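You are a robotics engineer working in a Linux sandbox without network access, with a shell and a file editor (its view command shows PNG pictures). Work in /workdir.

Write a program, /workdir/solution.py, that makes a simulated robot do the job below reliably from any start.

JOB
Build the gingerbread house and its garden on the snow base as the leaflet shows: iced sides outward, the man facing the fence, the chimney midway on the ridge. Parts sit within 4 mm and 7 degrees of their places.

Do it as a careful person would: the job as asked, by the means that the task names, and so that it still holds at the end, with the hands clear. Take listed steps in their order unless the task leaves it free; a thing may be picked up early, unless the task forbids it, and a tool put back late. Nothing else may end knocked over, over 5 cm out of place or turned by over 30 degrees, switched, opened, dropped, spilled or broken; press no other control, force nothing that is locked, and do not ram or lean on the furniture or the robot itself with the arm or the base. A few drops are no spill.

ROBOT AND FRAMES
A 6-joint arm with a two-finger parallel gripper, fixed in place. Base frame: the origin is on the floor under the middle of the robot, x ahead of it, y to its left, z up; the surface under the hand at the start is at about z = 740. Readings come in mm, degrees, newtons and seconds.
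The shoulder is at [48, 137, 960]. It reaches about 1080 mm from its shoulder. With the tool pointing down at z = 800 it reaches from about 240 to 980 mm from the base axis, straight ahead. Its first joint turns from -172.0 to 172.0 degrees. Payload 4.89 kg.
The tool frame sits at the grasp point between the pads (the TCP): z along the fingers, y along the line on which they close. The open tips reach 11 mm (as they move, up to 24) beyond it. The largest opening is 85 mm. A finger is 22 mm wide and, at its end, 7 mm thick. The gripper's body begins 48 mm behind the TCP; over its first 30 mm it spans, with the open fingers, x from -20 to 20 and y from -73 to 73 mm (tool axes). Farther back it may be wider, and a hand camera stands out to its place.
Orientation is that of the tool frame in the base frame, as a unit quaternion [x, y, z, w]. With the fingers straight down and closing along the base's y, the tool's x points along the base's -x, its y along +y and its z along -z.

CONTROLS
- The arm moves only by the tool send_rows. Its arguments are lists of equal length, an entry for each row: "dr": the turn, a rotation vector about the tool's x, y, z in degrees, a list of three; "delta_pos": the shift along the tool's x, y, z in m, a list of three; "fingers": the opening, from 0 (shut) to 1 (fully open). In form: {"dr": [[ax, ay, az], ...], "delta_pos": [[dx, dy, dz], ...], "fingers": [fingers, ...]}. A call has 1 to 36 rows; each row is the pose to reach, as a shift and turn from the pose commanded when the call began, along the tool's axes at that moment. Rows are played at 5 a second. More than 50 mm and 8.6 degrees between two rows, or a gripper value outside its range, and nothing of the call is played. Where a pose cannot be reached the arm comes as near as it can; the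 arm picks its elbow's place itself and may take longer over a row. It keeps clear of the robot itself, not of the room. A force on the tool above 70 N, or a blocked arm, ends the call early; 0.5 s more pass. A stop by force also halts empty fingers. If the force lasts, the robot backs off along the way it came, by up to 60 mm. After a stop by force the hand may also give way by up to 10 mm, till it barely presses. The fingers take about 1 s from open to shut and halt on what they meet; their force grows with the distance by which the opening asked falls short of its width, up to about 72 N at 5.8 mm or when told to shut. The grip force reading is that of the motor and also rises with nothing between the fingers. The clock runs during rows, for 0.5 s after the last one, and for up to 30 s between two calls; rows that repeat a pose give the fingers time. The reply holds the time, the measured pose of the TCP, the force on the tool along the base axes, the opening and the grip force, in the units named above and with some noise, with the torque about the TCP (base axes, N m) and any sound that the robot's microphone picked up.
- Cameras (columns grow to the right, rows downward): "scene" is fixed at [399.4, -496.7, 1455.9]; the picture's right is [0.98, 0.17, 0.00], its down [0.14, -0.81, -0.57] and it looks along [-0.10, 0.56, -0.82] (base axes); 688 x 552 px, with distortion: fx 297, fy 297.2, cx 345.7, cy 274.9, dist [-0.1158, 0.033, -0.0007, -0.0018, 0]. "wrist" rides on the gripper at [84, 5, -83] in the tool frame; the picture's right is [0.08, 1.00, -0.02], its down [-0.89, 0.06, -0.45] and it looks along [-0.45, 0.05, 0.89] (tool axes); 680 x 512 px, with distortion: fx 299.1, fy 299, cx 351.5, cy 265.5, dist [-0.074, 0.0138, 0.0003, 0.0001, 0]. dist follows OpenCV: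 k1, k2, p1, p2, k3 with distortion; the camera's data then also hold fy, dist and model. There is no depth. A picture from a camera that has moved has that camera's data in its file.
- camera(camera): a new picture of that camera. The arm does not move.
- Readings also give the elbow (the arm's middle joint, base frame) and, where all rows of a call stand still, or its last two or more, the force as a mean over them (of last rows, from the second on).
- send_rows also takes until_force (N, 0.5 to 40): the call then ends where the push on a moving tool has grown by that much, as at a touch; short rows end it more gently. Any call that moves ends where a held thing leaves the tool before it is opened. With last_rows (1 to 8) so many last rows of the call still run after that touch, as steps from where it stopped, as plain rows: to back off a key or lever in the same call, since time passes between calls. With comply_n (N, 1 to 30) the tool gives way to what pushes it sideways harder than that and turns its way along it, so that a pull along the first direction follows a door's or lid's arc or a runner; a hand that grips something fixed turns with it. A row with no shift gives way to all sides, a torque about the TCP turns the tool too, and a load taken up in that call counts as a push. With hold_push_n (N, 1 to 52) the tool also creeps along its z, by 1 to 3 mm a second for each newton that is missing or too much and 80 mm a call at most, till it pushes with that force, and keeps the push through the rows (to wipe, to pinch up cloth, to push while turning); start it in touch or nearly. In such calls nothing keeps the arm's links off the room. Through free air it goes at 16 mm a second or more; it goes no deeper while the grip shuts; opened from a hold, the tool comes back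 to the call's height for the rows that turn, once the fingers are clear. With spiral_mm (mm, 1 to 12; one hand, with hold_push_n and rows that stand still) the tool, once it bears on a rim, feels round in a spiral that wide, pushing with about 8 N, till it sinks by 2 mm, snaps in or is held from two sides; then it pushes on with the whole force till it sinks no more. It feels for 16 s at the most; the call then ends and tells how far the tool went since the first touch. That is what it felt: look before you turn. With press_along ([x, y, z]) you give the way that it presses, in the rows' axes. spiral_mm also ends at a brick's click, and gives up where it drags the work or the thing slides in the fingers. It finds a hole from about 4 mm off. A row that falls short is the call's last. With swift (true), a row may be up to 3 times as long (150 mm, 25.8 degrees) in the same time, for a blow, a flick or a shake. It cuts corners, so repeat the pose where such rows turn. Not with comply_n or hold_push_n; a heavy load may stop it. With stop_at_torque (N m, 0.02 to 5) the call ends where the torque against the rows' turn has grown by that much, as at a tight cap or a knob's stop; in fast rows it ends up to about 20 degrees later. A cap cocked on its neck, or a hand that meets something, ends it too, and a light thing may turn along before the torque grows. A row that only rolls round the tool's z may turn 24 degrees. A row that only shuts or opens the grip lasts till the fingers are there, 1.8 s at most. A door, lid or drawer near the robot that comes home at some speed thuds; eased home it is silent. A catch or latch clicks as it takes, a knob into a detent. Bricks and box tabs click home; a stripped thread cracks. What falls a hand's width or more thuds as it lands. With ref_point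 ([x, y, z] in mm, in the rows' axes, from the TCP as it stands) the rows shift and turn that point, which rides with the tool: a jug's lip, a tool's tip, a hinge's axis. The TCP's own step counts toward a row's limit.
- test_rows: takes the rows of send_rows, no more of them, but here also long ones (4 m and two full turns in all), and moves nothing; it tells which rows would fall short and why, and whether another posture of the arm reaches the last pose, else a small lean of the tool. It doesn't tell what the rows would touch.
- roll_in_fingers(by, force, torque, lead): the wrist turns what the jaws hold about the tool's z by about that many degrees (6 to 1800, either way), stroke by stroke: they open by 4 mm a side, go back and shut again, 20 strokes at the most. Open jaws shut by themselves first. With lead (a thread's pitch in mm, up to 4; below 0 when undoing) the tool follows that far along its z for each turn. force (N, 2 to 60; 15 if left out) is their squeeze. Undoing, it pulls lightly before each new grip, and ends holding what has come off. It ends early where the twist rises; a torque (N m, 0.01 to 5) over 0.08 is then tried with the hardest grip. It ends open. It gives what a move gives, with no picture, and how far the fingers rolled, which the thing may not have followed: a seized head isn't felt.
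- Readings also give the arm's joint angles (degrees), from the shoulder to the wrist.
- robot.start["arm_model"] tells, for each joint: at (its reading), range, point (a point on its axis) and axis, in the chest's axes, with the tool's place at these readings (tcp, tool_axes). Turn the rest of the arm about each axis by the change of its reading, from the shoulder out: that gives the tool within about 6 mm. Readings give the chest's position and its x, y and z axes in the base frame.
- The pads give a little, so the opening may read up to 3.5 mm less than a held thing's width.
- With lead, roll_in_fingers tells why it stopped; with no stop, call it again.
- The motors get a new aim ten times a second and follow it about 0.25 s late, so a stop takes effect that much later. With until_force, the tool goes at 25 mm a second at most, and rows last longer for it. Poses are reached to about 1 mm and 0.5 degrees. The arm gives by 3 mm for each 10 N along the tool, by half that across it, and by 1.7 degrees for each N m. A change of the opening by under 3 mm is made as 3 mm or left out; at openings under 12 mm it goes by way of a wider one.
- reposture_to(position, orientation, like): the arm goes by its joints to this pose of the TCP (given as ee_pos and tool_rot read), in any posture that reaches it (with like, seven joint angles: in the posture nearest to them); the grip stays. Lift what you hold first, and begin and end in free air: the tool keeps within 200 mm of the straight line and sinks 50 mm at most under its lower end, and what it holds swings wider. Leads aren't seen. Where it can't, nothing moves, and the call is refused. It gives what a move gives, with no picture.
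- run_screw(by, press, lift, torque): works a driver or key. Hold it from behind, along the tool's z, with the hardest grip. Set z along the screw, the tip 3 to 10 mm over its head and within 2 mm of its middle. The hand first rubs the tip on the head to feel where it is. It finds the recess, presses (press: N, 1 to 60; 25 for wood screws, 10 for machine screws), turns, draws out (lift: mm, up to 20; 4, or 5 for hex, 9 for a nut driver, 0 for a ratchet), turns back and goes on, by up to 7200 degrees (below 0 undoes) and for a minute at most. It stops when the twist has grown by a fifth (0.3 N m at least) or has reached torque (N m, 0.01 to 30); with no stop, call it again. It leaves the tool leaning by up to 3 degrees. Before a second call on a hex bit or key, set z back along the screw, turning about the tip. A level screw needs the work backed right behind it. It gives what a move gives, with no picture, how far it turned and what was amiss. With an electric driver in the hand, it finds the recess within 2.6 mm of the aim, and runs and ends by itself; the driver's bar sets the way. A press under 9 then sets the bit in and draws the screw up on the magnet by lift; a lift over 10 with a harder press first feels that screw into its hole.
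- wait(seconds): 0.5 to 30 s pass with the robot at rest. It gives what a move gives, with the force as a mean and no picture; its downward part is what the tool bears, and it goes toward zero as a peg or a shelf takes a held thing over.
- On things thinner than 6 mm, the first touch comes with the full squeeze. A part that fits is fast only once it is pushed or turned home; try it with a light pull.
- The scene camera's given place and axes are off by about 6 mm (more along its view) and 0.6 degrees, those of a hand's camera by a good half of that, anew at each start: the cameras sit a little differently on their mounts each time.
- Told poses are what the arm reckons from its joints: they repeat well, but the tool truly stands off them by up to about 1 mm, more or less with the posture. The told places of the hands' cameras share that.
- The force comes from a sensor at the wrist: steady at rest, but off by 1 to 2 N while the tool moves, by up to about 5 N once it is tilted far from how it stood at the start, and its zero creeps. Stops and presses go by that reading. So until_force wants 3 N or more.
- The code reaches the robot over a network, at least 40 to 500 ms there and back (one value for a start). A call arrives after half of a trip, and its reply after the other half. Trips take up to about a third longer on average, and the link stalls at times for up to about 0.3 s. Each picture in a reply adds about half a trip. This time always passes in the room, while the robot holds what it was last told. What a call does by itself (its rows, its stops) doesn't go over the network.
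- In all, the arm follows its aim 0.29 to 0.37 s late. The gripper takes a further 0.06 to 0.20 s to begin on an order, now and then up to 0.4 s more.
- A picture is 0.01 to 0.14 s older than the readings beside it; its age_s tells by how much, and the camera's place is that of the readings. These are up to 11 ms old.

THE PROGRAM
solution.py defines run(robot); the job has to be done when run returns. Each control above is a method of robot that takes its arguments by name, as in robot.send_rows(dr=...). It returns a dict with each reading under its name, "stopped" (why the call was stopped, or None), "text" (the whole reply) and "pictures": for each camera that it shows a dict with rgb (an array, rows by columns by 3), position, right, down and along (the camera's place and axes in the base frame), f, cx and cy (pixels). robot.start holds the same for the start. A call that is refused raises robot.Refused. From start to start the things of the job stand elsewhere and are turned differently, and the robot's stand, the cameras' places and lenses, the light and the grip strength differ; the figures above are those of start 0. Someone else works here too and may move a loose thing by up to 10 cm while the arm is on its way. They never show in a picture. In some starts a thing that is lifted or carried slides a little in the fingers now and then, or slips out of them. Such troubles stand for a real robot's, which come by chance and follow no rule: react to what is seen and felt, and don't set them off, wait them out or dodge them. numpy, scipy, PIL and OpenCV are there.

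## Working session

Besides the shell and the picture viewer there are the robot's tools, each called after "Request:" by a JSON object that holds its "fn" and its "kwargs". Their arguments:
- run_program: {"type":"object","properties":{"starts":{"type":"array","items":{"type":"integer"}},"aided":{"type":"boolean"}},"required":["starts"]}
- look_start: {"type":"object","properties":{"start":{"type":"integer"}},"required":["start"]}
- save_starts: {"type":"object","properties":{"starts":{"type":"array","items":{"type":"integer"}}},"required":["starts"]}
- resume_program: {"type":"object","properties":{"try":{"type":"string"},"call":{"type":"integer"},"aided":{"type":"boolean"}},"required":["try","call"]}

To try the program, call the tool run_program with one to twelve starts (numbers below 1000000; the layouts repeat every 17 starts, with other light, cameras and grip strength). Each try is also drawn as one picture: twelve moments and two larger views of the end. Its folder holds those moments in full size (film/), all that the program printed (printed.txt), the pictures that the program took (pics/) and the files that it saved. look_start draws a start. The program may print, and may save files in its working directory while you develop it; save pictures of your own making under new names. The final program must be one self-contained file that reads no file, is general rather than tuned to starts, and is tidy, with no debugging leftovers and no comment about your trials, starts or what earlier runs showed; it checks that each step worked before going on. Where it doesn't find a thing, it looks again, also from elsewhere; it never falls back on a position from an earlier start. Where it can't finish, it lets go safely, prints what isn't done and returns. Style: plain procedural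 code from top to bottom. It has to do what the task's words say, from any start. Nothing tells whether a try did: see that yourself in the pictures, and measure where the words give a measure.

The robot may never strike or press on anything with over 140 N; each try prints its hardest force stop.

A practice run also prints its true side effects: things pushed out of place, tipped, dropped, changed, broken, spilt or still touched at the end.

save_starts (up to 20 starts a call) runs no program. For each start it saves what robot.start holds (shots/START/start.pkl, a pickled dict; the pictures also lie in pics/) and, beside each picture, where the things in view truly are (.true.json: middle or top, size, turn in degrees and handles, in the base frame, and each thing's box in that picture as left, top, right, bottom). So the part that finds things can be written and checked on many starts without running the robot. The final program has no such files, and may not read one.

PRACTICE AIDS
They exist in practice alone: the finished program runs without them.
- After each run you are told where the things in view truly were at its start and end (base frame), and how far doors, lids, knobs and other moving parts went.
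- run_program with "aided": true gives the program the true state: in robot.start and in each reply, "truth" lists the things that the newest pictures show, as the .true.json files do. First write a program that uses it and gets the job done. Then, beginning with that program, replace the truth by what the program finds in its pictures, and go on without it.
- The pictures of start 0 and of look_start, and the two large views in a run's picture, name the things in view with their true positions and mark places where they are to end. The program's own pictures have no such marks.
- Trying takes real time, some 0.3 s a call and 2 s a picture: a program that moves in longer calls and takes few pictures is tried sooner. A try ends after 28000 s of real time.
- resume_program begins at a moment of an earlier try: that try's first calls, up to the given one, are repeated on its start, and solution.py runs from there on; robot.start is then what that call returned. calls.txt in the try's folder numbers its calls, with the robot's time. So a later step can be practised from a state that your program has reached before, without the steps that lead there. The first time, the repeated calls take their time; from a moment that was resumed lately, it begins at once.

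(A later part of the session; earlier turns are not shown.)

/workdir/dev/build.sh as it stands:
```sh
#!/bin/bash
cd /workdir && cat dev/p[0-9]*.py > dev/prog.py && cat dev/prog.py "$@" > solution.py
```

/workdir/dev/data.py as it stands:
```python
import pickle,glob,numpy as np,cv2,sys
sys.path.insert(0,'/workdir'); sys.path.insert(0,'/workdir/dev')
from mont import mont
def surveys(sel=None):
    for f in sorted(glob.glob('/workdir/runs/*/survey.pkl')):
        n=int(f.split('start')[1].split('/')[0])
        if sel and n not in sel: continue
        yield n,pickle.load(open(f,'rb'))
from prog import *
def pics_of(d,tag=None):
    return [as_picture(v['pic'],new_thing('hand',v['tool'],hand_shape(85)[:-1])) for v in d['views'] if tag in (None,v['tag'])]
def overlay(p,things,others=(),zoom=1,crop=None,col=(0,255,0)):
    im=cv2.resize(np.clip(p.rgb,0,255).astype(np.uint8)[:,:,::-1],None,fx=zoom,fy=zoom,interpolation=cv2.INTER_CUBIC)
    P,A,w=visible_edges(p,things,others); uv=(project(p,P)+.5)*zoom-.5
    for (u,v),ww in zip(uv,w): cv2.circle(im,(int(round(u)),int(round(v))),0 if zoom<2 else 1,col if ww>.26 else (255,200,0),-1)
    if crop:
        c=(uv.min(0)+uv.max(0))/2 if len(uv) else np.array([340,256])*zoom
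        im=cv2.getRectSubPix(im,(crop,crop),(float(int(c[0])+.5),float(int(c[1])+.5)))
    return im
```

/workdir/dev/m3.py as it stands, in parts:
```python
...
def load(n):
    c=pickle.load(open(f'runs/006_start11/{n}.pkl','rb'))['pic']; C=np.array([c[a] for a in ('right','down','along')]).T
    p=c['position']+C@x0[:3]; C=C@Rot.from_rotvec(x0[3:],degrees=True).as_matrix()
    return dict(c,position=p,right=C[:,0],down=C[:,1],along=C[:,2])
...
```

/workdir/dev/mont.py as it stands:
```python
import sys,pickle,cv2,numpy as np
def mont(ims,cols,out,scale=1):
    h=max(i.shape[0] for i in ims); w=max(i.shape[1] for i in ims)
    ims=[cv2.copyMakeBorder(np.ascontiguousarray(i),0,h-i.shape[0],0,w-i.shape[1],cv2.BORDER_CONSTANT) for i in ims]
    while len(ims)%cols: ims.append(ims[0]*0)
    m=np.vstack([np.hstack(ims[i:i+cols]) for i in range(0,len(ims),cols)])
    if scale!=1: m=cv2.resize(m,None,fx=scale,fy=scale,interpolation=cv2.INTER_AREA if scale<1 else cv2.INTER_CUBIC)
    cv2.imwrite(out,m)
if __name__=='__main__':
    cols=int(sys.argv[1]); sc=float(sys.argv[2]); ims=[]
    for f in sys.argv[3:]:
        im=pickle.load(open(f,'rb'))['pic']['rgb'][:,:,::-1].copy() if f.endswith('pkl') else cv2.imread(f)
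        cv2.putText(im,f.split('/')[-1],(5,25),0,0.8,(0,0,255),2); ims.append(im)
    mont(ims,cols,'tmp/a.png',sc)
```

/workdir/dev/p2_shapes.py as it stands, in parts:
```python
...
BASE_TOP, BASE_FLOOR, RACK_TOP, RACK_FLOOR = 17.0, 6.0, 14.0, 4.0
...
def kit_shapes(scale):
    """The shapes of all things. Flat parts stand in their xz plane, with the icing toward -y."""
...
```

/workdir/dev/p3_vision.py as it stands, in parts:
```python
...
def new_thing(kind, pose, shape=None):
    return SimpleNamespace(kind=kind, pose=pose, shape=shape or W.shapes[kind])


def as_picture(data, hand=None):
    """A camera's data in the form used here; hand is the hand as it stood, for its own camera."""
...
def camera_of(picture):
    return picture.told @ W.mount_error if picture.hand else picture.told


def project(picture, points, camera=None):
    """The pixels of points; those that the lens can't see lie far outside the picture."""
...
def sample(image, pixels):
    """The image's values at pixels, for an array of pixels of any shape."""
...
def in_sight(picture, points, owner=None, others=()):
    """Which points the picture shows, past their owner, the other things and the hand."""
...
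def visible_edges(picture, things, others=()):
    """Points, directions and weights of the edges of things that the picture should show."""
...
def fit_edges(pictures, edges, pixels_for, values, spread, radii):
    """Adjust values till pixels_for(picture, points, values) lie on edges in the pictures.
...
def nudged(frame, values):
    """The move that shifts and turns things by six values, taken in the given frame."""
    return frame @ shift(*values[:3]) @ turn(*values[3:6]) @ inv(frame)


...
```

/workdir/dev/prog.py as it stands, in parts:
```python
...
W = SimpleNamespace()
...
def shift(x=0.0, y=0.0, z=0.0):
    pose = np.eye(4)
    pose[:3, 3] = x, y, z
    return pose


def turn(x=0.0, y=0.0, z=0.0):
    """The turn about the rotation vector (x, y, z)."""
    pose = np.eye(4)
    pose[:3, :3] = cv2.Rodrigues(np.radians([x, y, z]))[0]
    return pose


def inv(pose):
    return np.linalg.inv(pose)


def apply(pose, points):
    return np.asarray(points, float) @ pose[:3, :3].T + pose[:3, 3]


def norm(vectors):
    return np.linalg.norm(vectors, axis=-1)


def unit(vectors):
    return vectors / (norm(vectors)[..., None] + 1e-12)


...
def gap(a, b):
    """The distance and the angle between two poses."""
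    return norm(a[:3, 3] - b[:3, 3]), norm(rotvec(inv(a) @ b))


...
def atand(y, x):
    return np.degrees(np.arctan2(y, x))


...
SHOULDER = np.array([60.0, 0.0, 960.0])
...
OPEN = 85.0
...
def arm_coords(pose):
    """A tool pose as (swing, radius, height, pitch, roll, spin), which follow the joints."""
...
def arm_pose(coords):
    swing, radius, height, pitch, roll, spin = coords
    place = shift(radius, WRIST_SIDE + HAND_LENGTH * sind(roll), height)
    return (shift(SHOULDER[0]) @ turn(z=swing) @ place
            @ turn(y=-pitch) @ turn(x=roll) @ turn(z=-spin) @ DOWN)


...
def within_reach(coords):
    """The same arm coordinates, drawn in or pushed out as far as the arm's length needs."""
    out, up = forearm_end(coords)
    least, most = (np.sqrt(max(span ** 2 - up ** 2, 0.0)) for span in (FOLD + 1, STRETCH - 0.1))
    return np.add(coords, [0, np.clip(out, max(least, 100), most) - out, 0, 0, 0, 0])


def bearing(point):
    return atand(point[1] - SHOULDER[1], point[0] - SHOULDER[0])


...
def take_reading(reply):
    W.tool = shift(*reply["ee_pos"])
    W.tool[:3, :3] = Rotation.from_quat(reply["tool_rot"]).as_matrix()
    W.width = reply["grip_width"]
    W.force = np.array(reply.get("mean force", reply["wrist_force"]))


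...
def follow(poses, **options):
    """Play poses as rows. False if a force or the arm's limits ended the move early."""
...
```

View /workdir/tmp/a.png

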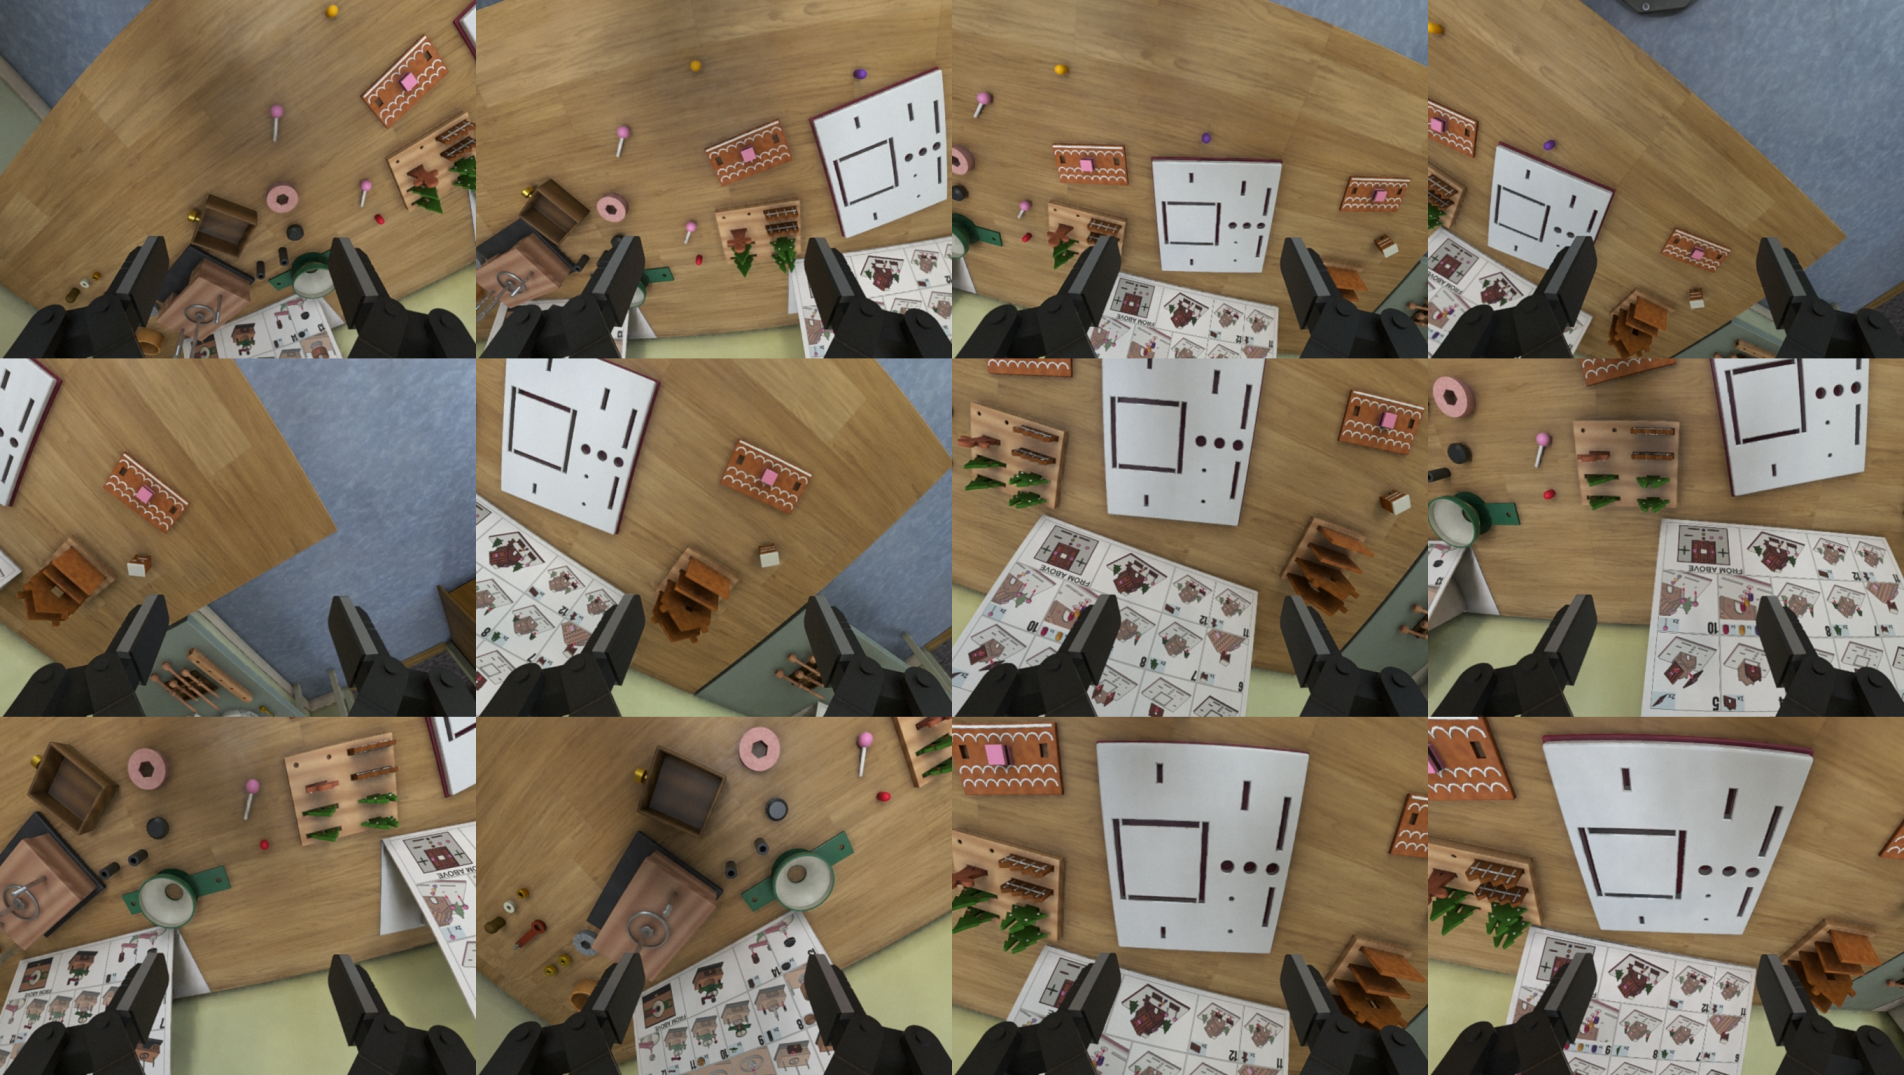

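```bash
cd /workdir && ls runs/002_start1 runs/003_start1 tmp | head -80; python -c "
import sys; sys.path.insert(0,'dev')
from data import *
for n,d in surveys():
    seen={}
    for v in d['views']:
        for t in v['truth']:
            if any(k in t['name'] for k in ('leaf','rack','gumd','chim','instr','card')): seen[t['name']+str(round(t['centre'][1]/200))]=t
    print(n,d['start']['truth'][0]['size'][0],d['start']['truth'][0]['foot_top_z'][0])
    for k,t in seen.items(): print('   ',t['name'],t['centre'],t['size'],t['yaw'],t['tilt'],t['foot_top_z'])
"
```

```text
runs/002_start1:
pics

runs/003_start1:
base.pkl
calls.txt
film
film.png
gr.pkl
leaf0.pkl
leaf1.pkl
leaf2.pkl
leaf3.pkl
leaf4.pkl
leaf5.pkl
leaf6.pkl
leaf7.pkl
leaf8.pkl
pics
printed.txt
roof.pkl
solution.py
wr.pkl

tmp:
a.png
b.png
basetop.npy
cal.pkl
scene_0.png
scene_1.png
scene_2.png
wrist_0.png
wrist_1.png
wrist_2.png
102 266.0 740.0
103 270.0 731.0
104 302.0 740.0
105 288.0 740.0
106 300.0 736.0
107 304.0 741.0
108 293.0 734.0
109 286.0 739.0
110 298.0 740.0
111 271.0 733.0
112 273.0 736.0
113 298.0 736.0
114 276.0 731.0
115 275.0 739.0
116 266.0 733.0
117 305.0 745.0
118 297.0 744.0
3 275.0 740.0
```

```bash
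cd /workdir && python dev/mont.py 3 0.6 runs/003_start1/leaf?.pkl; python - <<'E'
import pickle,glob
for f in sorted(glob.glob('/workdir/runs/00[356]*/*.pkl')):
    d=pickle.load(open(f,'rb'))
    if isinstance(d,dict) and 'truth' in d:
        for t in d['truth']:
            if not any(k in t['name'] for k in ('gable','wall','roof','tree','fence','pop','man','base')): print(f[14:],t)
    else: print(f, type(d), list(d)[:5] if isinstance(d,dict) else '')
E
```

```text
/workdir/runs/005_start11/cal.pkl <class 'dict'> ['base00', 'base01', 'base02', 'base03', 'base04']
```

View /workdir/tmp/a.png

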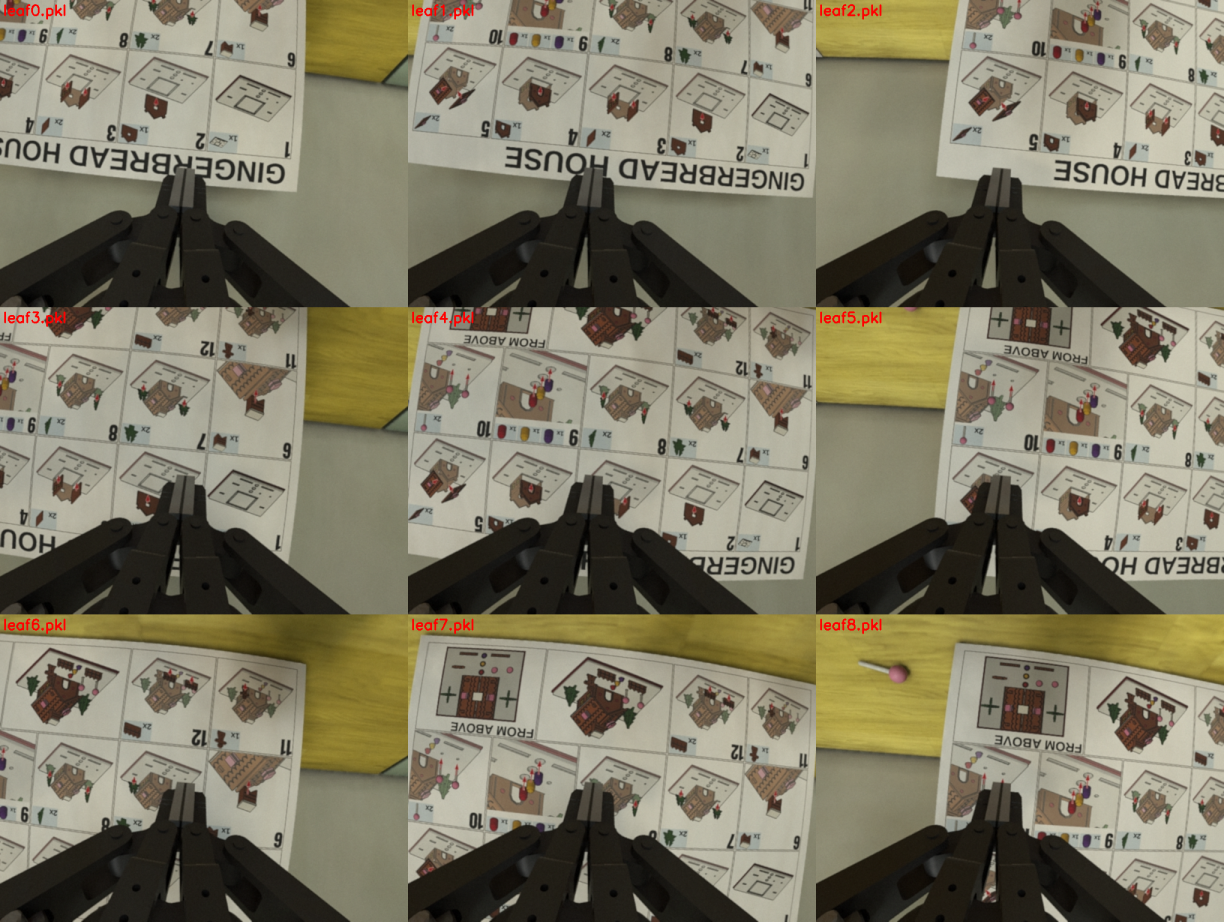

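```bash
cd /workdir && cat > dev/t2.py <<'E'
from data import *
cal=pickle.load(open('/workdir/tmp/cal.pkl','rb'))
def und(c,z=2):
    K=np.array([[c['f'],0,c['cx']],[0,c['fy'],c['cy']],[0,0,1]]); K2=K.copy(); K2[:2]*=z; K2[0,0]*=.85;K2[1,1]*=.85
    h,w=c['rgb'].shape[:2]
    m=cv2.initUndistortRectifyMap(K,np.array(c['dist'],float),None,K2,(w*z,h*z),cv2.CV_32FC1)
    return cv2.remap(c['rgb'][:,:,::-1],*m,cv2.INTER_CUBIC),K2
sift=cv2.SIFT_create()
def feats(im): return sift.detectAndCompute(cv2.cvtColor(im,cv2.COLOR_BGR2GRAY),None)
def hom(fa,fb):
    m=cv2.BFMatcher().knnMatch(fa[1],fb[1],k=2); m=[a for a,b in m if a.distance<.8*b.distance]
    if len(m)<8: return None,0,None
    A=np.array([fa[0][x.queryIdx].pt for x in m]);B=np.array([fb[0][x.trainIdx].pt for x in m])
    H,k=cv2.findHomography(A,B,cv2.RANSAC,4.0)
    return H,(0 if H is None else len(np.unique(np.round(B[k[:,0]>0]),axis=0))),k
im7,_=und(pickle.load(open('/workdir/runs/003_start1/leaf7.pkl','rb'))['pic'])
im4,_=und(pickle.load(open('/workdir/runs/003_start1/leaf4.pkl','rb'))['pic'])
H,n,_=hom(feats(im4),feats(im7)); print(n)
T=np.array([[1,0,100],[0,1,0],[0,0,1.]])
a=cv2.warpPerspective(im4,T@H,(1700,1200)); b=cv2.warpPerspective(im7,T,(1700,1200))
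a[:520]=b[:520]
cv2.imwrite('/workdir/tmp/leaf_t.png',a); cv2.imwrite('/workdir/tmp/a.png',cv2.resize(a,None,fx=.5,fy=.5,interpolation=cv2.INTER_AREA))
E
python dev/t2.py
```

```text
544
```

View /workdir/tmp/a.png

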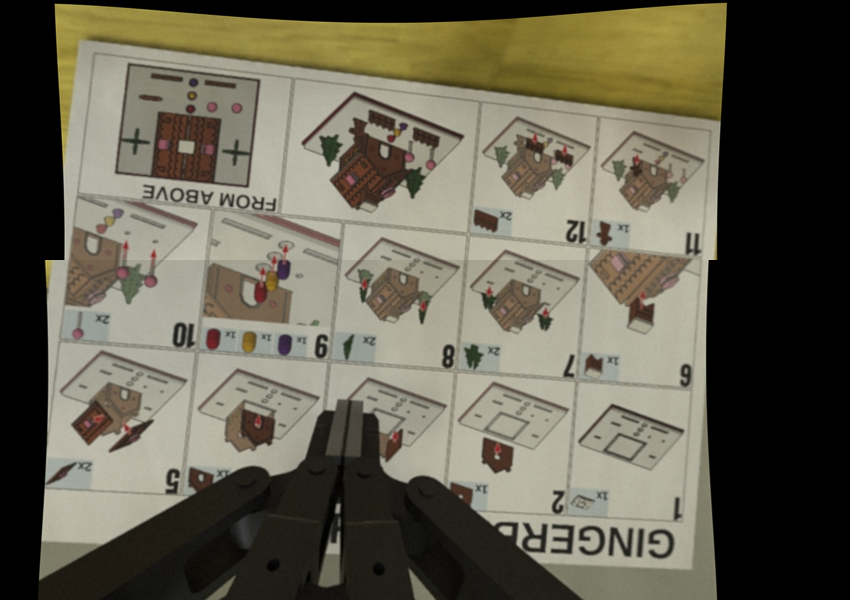

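```bash
cd /workdir && cat >> dev/t2.py <<'E'
from scipy.optimize import least_squares
src=np.float32([(692,570),(38,541),(78,41),(727,121)])*2
tm=cv2.warpPerspective(a,cv2.getPerspectiveTransform(src,np.float32([(0,0),(926,0),(926,656),(0,656)])),(926,656))
cv2.imwrite('/workdir/tmp/leaf_r.png',tm)
ft=feats(tm); ims=[]; out={}
for n,d in surveys():
    W.mount_error=cal[n][2]; P=pics_of(d); obs=[]; best=None
    for v,p in zip(d['views'],P):
        u,K=und(v['pic']); fb=feats(u)
        m=cv2.BFMatcher().knnMatch(ft[1],fb[1],k=2); m=[a for a,b in m if a.distance<.8*b.distance]
        if len(m)<10: continue
        A=np.array([ft[0][x.queryIdx].pt for x in m]);B=np.array([fb[0][x.trainIdx].pt for x in m])
        H,k=cv2.findHomography(A,B,cv2.RANSAC,3.0); k=k[:,0]>0
        c=len(np.unique(np.round(B[k]),axis=0))
        if c<25: continue
        obs.append((A[k]/(926,656),(B[k]-K[:2,2])/np.diag(K)[:2],camera_of(p)))
        w=cv2.warpPerspective(u,np.linalg.inv(H),(926,656))[260:656,520:926]
        sc=c*(w.max(2)>60).mean()**8
        if best is None or sc>best[0]: best=(sc,w)
    if not obs: print(n,'none'); continue
    def pose(x): return shift(*x[:3])@turn(z=x[3])@turn(x=-x[4])
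    def res(x):
        r=[]
        for A,B,C in obs:
            q=apply(inv(C)@pose(x),np.c_[(A[:,0]-.5)*x[5],0*A[:,0],(1-A[:,1])*x[6]]); r.append((q[:,:2]/q[:,2:]-B).ravel()*300)
        return np.concatenate(r)
    b=cal[n][0]
    x=least_squares(res,[*(b[:2,3]*1.2),b[2,3],-90,30,463,328],loss='soft_l1').x
    print(n,len(obs),np.round(x,1),'dz',round(x[2]-b[2,3],1),'s',round(cal[n][1],3),'base',np.round(b[:2,3]))
    out[n]=x
    w=best[1].copy(); cv2.putText(w,str(n),(5,390),0,1,(0,0,255),2); ims.append(w)
pickle.dump(out,open('/workdir/tmp/leaf.pkl','wb'))
mont(ims,6,'/workdir/tmp/a.png',0.65)
E
python dev/t2.py
```

```text
544
102 12 [856.9 399.9 748.6 -88.3  30.  431.7 312.5] dz 7.3 s 0.927 base [649. 362.]
103 12 [859.5 303.2 738.4 -94.2  29.7 450.2 326.4] dz 7.1 s 0.94 base [623. 298.]
104 10 [799.8 428.7 746.8 -85.7  29.6 405.2 293.6] dz 5.9 s 1.052 base [586. 346.]
105 11 [914.5 280.  748.3 -92.2  29.4 416.9 302.7] dz 6.4 s 1.003 base [715. 279.]
106 10 [958.7 232.6 742.5 -88.3  29.7 410.9 298.2] dz 5.8 s 1.046 base [720. 235.]
107 9 [856.  382.9 749.2 -93.6  29.8 430.7 311.6] dz 7.4 s 1.056 base [686. 307.]
108 11 [878.5 221.9 741.1 -88.9  29.8 419.4 303.8] dz 7.1 s 1.022 base [607. 214.]
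109 6 [815.2 505.5 746.  -85.8  29.8 409.8 295.7] dz 6.2 s 0.998 base [618. 460.]
110 8 [ 919.7 -483.2  747.4 -124.1   31.   432.6  313.8] dz 7.2 s 1.037 base [ 773. -389.]
111 12 [894.5 182.1 740.  -84.7  30.8 438.6 317.2] dz 7.3 s 0.945 base [690. 259.]
112 11 [ 884.5  276.4  743.   -91.2 1109.8  439.6  317.9] dz 7.3 s 0.949 base [522. 331.]
113 11 [834.7 307.  742.8 -85.4  30.4 389.3 281. ] dz 6.6 s 1.036 base [628. 276.]
114 11 [961.5 104.1 737.8 -94.4  30.  404.1 293. ] dz 6.3 s 0.959 base [762. 133.]
115 12 [897.  157.8 746.7 -94.9  30.5 419.6 302.4] dz 7.2 s 0.957 base [726. 247.]
116 12 [833.9 107.9 741.4 -86.7  30.4 405.8 293. ] dz 7.3 s 0.928 base [641. 232.]
117 12 [924.7 314.1 751.5 -89.6  30.  401.5 290.8] dz 6.5 s 1.062 base [729. 337.]
118 13 [ 932.3 -134.5  751.8  -89.    31.2  406.4  293.8] dz 7.7 s 1.033 base [ 757. -156.]
3 12 [721.6 517.1 747.3 -50.3  30.8 407.6 294.7] dz 6.8 s 0.954 base [635. 328.]
```

View /workdir/tmp/a.png

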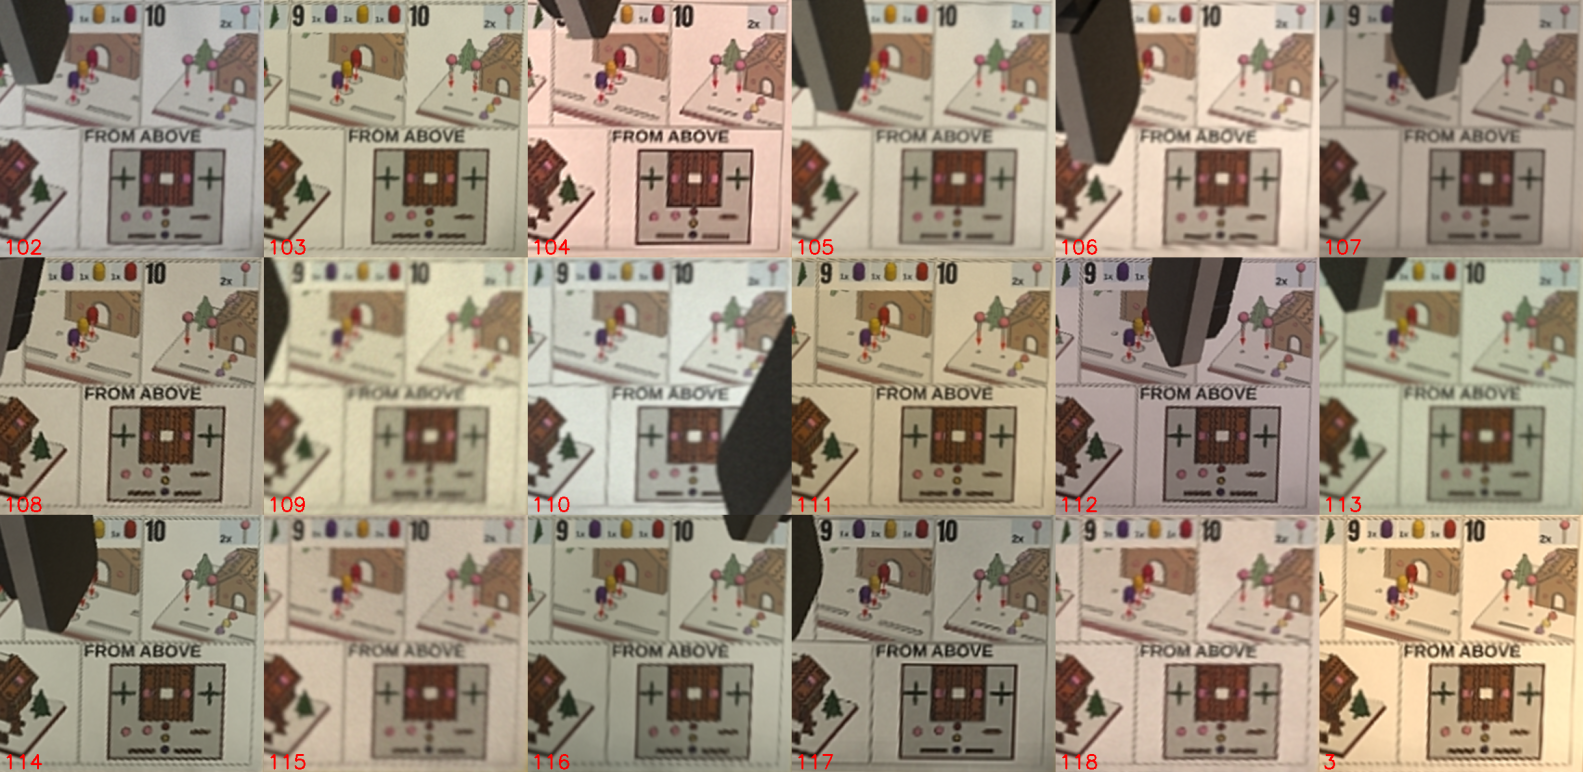

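```bash
cd /workdir
cat > dev/p4_finding.py <<'E'


# ---------------------------------------------------------------- finding the base

def rays(picture, pixels):
    """The directions in which pixels look."""
    bent = (np.reshape(pixels, (-1, 1, 2)) - picture.centre) / picture.focal
    straight = cv2.undistortPoints(bent, np.eye(3), picture.dist)[:, 0]
    return np.c_[straight, np.ones(len(straight))] @ camera_of(picture)[:3, :3].T


def on_level(picture, pixels, height):
    eye, ways = camera_of(picture)[:3, 3], rays(picture, pixels)
    return eye + ways * (height - eye[2]) / np.minimum(ways[:, 2:], -0.05)


def white_plates(picture):
    """Poses and scales of bright patches that are shaped like the base's top."""
    whiteness = picture.rgb.min(axis=2)
    for level in np.linspace(0.45, 0.85, 5) * np.percentile(whiteness, 99):
        mask = cv2.morphologyEx((whiteness > level).astype(np.uint8), cv2.MORPH_OPEN, np.ones((3, 3)))
        for contour in cv2.findContours(mask, cv2.RETR_LIST, cv2.CHAIN_APPROX_NONE)[0]:
            if len(contour) > 150:
                outline = on_level(picture, contour, W.table + BASE_TOP)[:, :2].astype(np.float32)
                middle, sides, angle = cv2.minAreaRect(outline)
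                scales = np.sort(sides) / (237, 277)
                filled = cv2.contourArea(outline) / (np.prod(sides) + 1)
                if abs(scales - 1).max() < 0.2 and filled > 0.75:
                    pose = shift(*middle, W.table) @ turn(z=angle + 90 * (sides[0] < sides[1]))
                    yield filled - 2 * np.ptp(scales), pose, scales.mean()


def calibrate(pose, scale, pictures, rounds=((10, 8, 6, 5, 4), (3, 2, 2, 1.5))):
    """Fit the base's pose, the kit's scale and the camera's seat on the hand, all at once."""
    seat = W.mount_error
    for radii in rounds:
        base = new_thing("base", pose, kit_shapes(scale)["base"])

        def pixels_for(picture, points, trial):
            points = apply(nudged(pose, trial) @ pose, apply(inv(pose), points) * (1 + trial[6] / 100))
            return project(picture, points, picture.told @ seat @ shift(*trial[7:10]) @ turn(*trial[10:]))

        values, share = fit_edges(pictures, [visible_edges(picture, [base]) for picture in pictures],
                                  pixels_for, np.zeros(13), [20, 20, 20, 0, 0, 5, 5, 5, 5, 5, 1, 1, 1], radii)
        pose, scale = nudged(pose, values) @ pose, scale * (1 + values[6] / 100)
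        seat = seat @ shift(*values[7:10]) @ turn(*values[10:])
    return share, pose, scale, seat


def spot_base(pictures):
    """The base's rough pose and scale, or None."""
    plates = sorted((plate for picture in pictures for plate in white_plates(picture)),
                    key=lambda plate: -plate[0])
    for _, pose, scale in plates[:12:3]:
        fits = [calibrate(pose @ turn(z=half_turn), scale, pictures) for half_turn in (0, 180)]
        share, pose, scale, _ = max(fits, key=lambda fit: fit[0])
        if share > 0.5:
            return pose, scale
    return None
E
dev/build.sh; cat > dev/t3.py <<'E'
from data import *
import time
cal=pickle.load(open('/workdir/tmp/cal.pkl','rb'))
for n,d in surveys():
    W.mount_error=np.eye(4); W.table=740; take_reading(d['start']); b,s,me=cal[n]
    P=pics_of(d,'survey'); t0=time.time()
    st=[max([p[0] for p in white_plates(as_picture(c))],default=0) for c in d['start']['pictures'].values()]
    pl=sorted((q for p in P for q in white_plates(p)),key=lambda q:-q[0])
    f=[calibrate(pl[0][1]@turn(z=h),pl[0][2],P) for h in (0,180)]
    print(n,'start',np.round(arm_coords(W.tool)),'dbear',round(bearing(b[:3,3])-bearing(W.tool[:3,3])),np.round(st,2),len(pl),np.round(gap(pl[0][1],b),1),[(round(x[0],2),*np.round(gap(x[1],b),1).tolist()) for x in f],round(time.time()-t0,1))
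E
python dev/t3.py | sed 's/np.float64//g'
```

```text
102 start [ -18.  484. 1036.    0.    0.  -18.] dbear 34 [0.96 0.  ] 26 [  7.6 179.6] [((0.48), 3.8, 180.0), ((0.77), 3.7, 0.1)] 1.4
103 start [ -40.  405. 1050.    0.    0.  -41.] dbear 50 [0.81 0.76] 16 [ 11.6 180. ] [((0.51), 4.5, 179.9), ((0.77), 7.1, 0.1)] 1.4
104 start [  62.  565. 1040.    0.    0.   62.] dbear -42 [0.95 0.  ] 23 [  4.2 179.7] [((0.52), 1.7, 180.0), ((0.78), 0.7, 0.1)] 1.5
105 start [ -28.  393. 1026.    0.   -0.  -28.] dbear 32 [0.97 0.82] 22 [  7.  179.8] [((0.48), 10.3, 179.9), ((0.75), 9.5, 0.1)] 1.5
106 start [  25.  529. 1078.    0.    0.   25.] dbear -19 [0.94 0.86] 21 [  4.3 179.8] [((0.51), 4.8, 180.0), ((0.57), 15.3, 0.5)] 1.6
107 start [ 25. 527. 998.   0.   0.  25.] dbear -13 [0.95 0.9 ] 13 [  2. 180.] [((0.5), 2.1, 179.9), ((0.76), 1.8, 0.1)] 1.7
108 start [  15.  484. 1041.    0.    0.   16.] dbear -10 [0.9  0.96] 12 [  9.9 179.7] [((0.51), 4.0, 179.9), ((0.77), 3.5, 0.1)] 1.5
109 start [  -3.  572. 1046.    0.    0.   -3.] dbear 30 [0.96 0.7 ] 27 [  7.9 180. ] [((0.47), 7.2, 179.9), ((0.72), 6.9, 0.1)] 1.5
110 start [ -41.  567. 1051.    0.   -0.  -41.] dbear -1 [0.98 0.88] 22 [  4.8 179.7] [((0.52), 4.6, 180.0), ((0.78), 3.9, 0.1)] 1.6
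111 start [  50.  561. 1073.    0.    0.   50.] dbear -42 [0.98 0.  ] 23 [  8.8 179.6] [((0.39), 17.6, 179.9), ((0.52), 10.3, 0.1)] 1.6
112 start [  57.  397. 1018.    0.    0.   57.] dbear -41 [0.95 0.73] 9 [  5.3 179.9] [((0.44), 10.3, 179.7), ((0.78), 5.1, 0.2)] 1.3
113 start [ -10.  482. 1007.    0.    0.  -10.] dbear 21 [0.96 0.96] 9 [  6.1 179.9] [((0.49), 5.1, 180.0), ((0.74), 1.8, 0.1)] 1.4
114 start [-51. 512. 977.   0.   0. -51.] dbear 48 [0.93 0.  ] 13 [ 17.9 180. ] [((0.41), 35.3, 179.9), ((0.79), 0.5, 0.1)] 1.4
115 start [ -13.  483. 1069.    0.    0.  -13.] dbear 18 [0.89 0.89] 25 [  4.7 179.9] [((0.52), 2.6, 179.9), ((0.78), 1.5, 0.1)] 1.5
116 start [  7. 507. 981.   0.  -0.   7.] dbear 0 [0.94 0.97] 22 [  7.3 179.7] [((0.5), 0.9, 179.9), ((0.76), 1.3, 0.1)] 1.4
117 start [  36.  484. 1089.    0.    0.   36.] dbear -25 [0.89 0.92] 19 [  7.3 179.6] [((0.54), 2.4, 179.9), ((0.79), 2.3, 0.1)] 1.5
118 start [ -16.  508. 1025.    0.   -0.  -17.] dbear -11 [0.95 0.74] 21 [  9.5 179.7] [((0.5), 1.9, 180.0), ((0.76), 1.6, 0.1)] 1.5
3 start [  24.  362. 1067.    0.    0.   24.] dbear -14 [0.88 0.95] 20 [  7.1 180. ] [((0.49), 2.5, 179.9), ((0.76), 3.2, 0.1)] 1.5
```

```bash
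cd /workdir && cat >> dev/data.py <<'E'
NAMES={'snow base':'base','roof panel':'roof','lower tree half':'lower tree','upper tree half':'upper tree','biscuit fence':'fence','cake pop':'pop','gingerbread man':'man'}
def true_things(truth,table,s):
    out=[]
    for t in truth:
        k=NAMES.get(t['name'],t['name'])
        if k not in W.shapes: continue
        if k=='pop':
            pose=shift(*t['centre'])@turn(z=t['yaw'])@turn(x=t['tilt'])@shift(z=-33*s)
        else: pose=shift(*t['centre'][:2],table+(0 if k in('base','roof') else 4*s))@turn(z=t['yaw'])
        out.append(new_thing(k,pose))
    return out
CAL=pickle.load(open('/workdir/tmp/cal.pkl','rb'))
def setup(n):
    b,s,me=CAL[n]; W.mount_error=me; W.scale=s; W.table=b[2,3]; W.shapes=kit_shapes(s); W.base=new_thing('base',b)
E
cat > dev/t4.py <<'E'
from data import *
np.set_printoptions(precision=2,suppress=True,linewidth=200)
for n,d in surveys():
    setup(n); P=pics_of(d,'survey'); T=true_things(d['views'][5]['truth']+[t for t in d['start']['truth'] if 'pop' not in t['name']],W.table,W.scale)
    wh=[];col={}
    for p in P:
        for t in T:
            if t.kind=='pop': continue
            for pc in t.shape:
                if not pc.colour: continue
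                pts=apply(t.pose,pc.skin); pts=pts[in_sight(p,pts,t,[u for u in T if gap(u.pose,t.pose)[0]>10])]
                if len(pts)>6:
                    c=np.median(sample(p.rgb,project(p,pts)),0)
                    if t.kind=='base': wh.append(c)
                    elif pc.colour!='white': col.setdefault((t.kind if t.kind in('roof','side wall','man') else 'x')+pc.colour,[]).append(c)
    wh=np.array(wh); w=np.median(wh,0)
    print(n,np.round(w),np.round(wh[:,1].min()),np.round(wh[:,1].max()),(wh/wh[:,1:2]).std(0)[[0,2]],*[f"{k[:6]} {np.median(col[k],0)/w}" for k in ('roofpink','roofbrown','side wallbrown','xgreen')])
E
python dev/t4.py
```

```text
102 [186. 190. 192.] 178.0 215.0 [0.01 0.  ] roofpi [1.06 0.65 0.78] roofbr [0.76 0.51 0.37] side w [0.63 0.37 0.16] xgreen [0.18 0.27 0.08]
103 [203. 200. 181.] 190.0 210.0 [0.01 0.01] roofpi [1.04 0.66 0.68] roofbr [0.69 0.46 0.18] side w [0.27 0.18 0.1 ] xgreen [0.2  0.29 0.16]
104 [248. 219. 203.] 196.0 231.0 [0.02 0.01] roofpi [0.95 0.51 0.67] roofbr [0.69 0.42 0.31] side w [0.38 0.23 0.08] xgreen [0.19 0.28 0.11]
105 [223. 223. 212.] 215.0 227.0 [0.   0.01] roofpi [0.95 0.55 0.7 ] roofbr [0.68 0.38 0.28] side w [0.56 0.34 0.07] xgreen [0.19 0.28 0.1 ]
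106 [255. 241. 226.] 214.0 255.0 [0.03 0.02] roofpi [0.93 0.65 0.78] roofbr [0.68 0.51 0.45] side w [0.52 0.3  0.2 ] xgreen [0.19 0.26 0.12]
107 [183. 172. 159.] 156.0 176.0 [0.   0.01] roofpi [1.06 0.69 0.72] roofbr [0.76 0.57 0.4 ] side w [0.74 0.39 0.21] xgreen [0.23 0.29 0.17]
108 [204. 196. 176.] 177.0 231.0 [0.01 0.01] roofpi [0.87 0.58 0.66] roofbr [0.6  0.46 0.34] side w [0.24 0.13 0.09] xgreen [0.2  0.26 0.15]
109 [229. 226. 193.] 217.0 233.0 [0.01 0.01] roofpi [0.85 0.58 0.66] roofbr [0.58 0.42 0.3 ] side w [0.44 0.28 0.13] xgreen [0.17 0.24 0.13]
110 [230. 233. 227.] 224.0 243.0 [0.01 0.01] roofpi [0.89 0.6  0.74] roofbr [0.69 0.51 0.44] side w [0.5  0.34 0.18] xgreen [0.21 0.28 0.16]
111 [227. 212. 185.] 191.0 219.0 [0.01 0.01] roofpi [0.83 0.57 0.57] roofbr [0.52 0.38 0.19] side w [0.25 0.14 0.08] xgreen [0.19 0.26 0.13]
112 [197. 180. 182.] 173.0 186.0 [0.01 0.01] roofpi [0.99 0.61 0.69] roofbr [0.68 0.43 0.24] side w [0.37 0.23 0.14] xgreen [0.19 0.27 0.12]
113 [220. 232. 211.] 208.0 247.0 [0.01 0.01] roofpi [0.82 0.5  0.61] roofbr [0.6  0.44 0.38] side w [0.3  0.18 0.1 ] xgreen [0.2  0.26 0.12]
114 [233. 233. 218.] 213.0 240.0 [0.01 0.01] roofpi [0.75 0.47 0.6 ] roofbr [0.52 0.3  0.22] side w [0.33 0.2  0.07] xgreen [0.18 0.25 0.13]
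115 [214. 205. 185.] 195.0 227.0 [0.01 0.01] roofpi [0.9  0.57 0.65] roofbr [0.58 0.38 0.25] side w [0.4  0.24 0.14] xgreen [0.19 0.29 0.12]
116 [199. 201. 184.] 199.0 217.0 [0.   0.01] roofpi [0.87 0.49 0.63] roofbr [0.62 0.38 0.25] side w [0.45 0.26 0.11] xgreen [0.17 0.27 0.11]
117 [187. 182. 164.] 177.0 198.0 [0.   0.01] roofpi [0.92 0.6  0.6 ] roofbr [0.65 0.49 0.28] side w [0.54 0.35 0.16] xgreen [0.19 0.33 0.15]
118 [240. 231. 215.] 217.0 244.0 [0.   0.01] roofpi [0.89 0.59 0.65] roofbr [0.63 0.45 0.31] side w [0.24 0.16 0.04] xgreen [0.19 0.25 0.1 ]
3 [254. 227. 192.] 175.0 244.0 [0.04 0.01] roofpi [0.93 0.61 0.69] roofbr [0.63 0.39 0.2 ] side w [0.42 0.22 0.1 ] xgreen [0.18 0.26 0.12]
```

```bash
cd /workdir && cat > dev/x5.py <<'E'

import pickle
def sweep(a,b):
    for n in range(1,200):
        P=[arm_pose(within_reach(a+(b-a)*k/n)) for k in range(n+1)]
        if all(gap(p,q)[0]<42 and gap(p,q)[1]<7 for p,q in zip(P,P[1:])): return P[1:]
def view_pose(point,distance,pitch,roll,spin):
    spot=apply(W.mount,distance*unit(np.array([0,-0.15,1])))
    c=np.array([bearing(point),600,900,pitch,roll,spin],float)
    for _ in range(8):
        e=turn(z=-c[0])[:3,:3]@(point-apply(arm_pose(c),spot))
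        c[:3]+=atand(e[1],norm((point-SHOULDER)[:2])),e[0],e[2]
    return within_reach(c)
def run(robot):
    W.robot=robot; W.opening=OPEN; take_reading(robot.start); W.table=740.; W.mount_error=np.eye(4)
    W.mount=inv(W.tool)@as_picture(robot.start['pictures']['wrist']).told
    B=max(white_plates(as_picture(robot.start['pictures']['scene'])),key=lambda q:q[0])[1][:3,3]
    print(np.round(B-robot.start['truth'][0]['centre'])); az=bearing(B)
    out=[]
    def snap(tag):
        r=robot.camera(camera='wrist'); out.append(dict(tag=tag,pic=r['pictures']['wrist'],tool=W.tool,truth=r['truth']))
    def go(c,tag):
        ok=follow(sweep(arm_coords(W.tool),c)+[arm_pose(c)])
        if not ok: print('fail',tag,np.round(c))
        snap(tag)
        if tag=='survey':
            follow([shift(*40*(W.tool@W.mount)[:3,0])@W.tool]*2); snap('pair')
    for sw,rad,pi in [(-65,430,0),(-38,430,0),(-11,430,0),(16,430,0),(28,750,0),(10,750,0),(-8,750,0),(-26,750,0),(-44,750,0),(-62,750,0)]:
        go(within_reach([az+sw,rad,1070,pi,0,0]),'survey')
    for d,p,r,s in [(300,0,0,0),(280,22,0,0),(250,0,-20,80),(250,15,0,160),(250,-20,0,0),(250,0,20,-80),(250,0,0,-160)]:
        c=view_pose(B+[0,0,10],d,p,r,s); c[2]=max(c[2],905)
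        go(within_reach(c),'cal')
    pickle.dump(dict(start=robot.start,views=out),open('stereo.pkl','wb'))
E
dev/build.sh dev/x5.py
```

```text
(no output)
```

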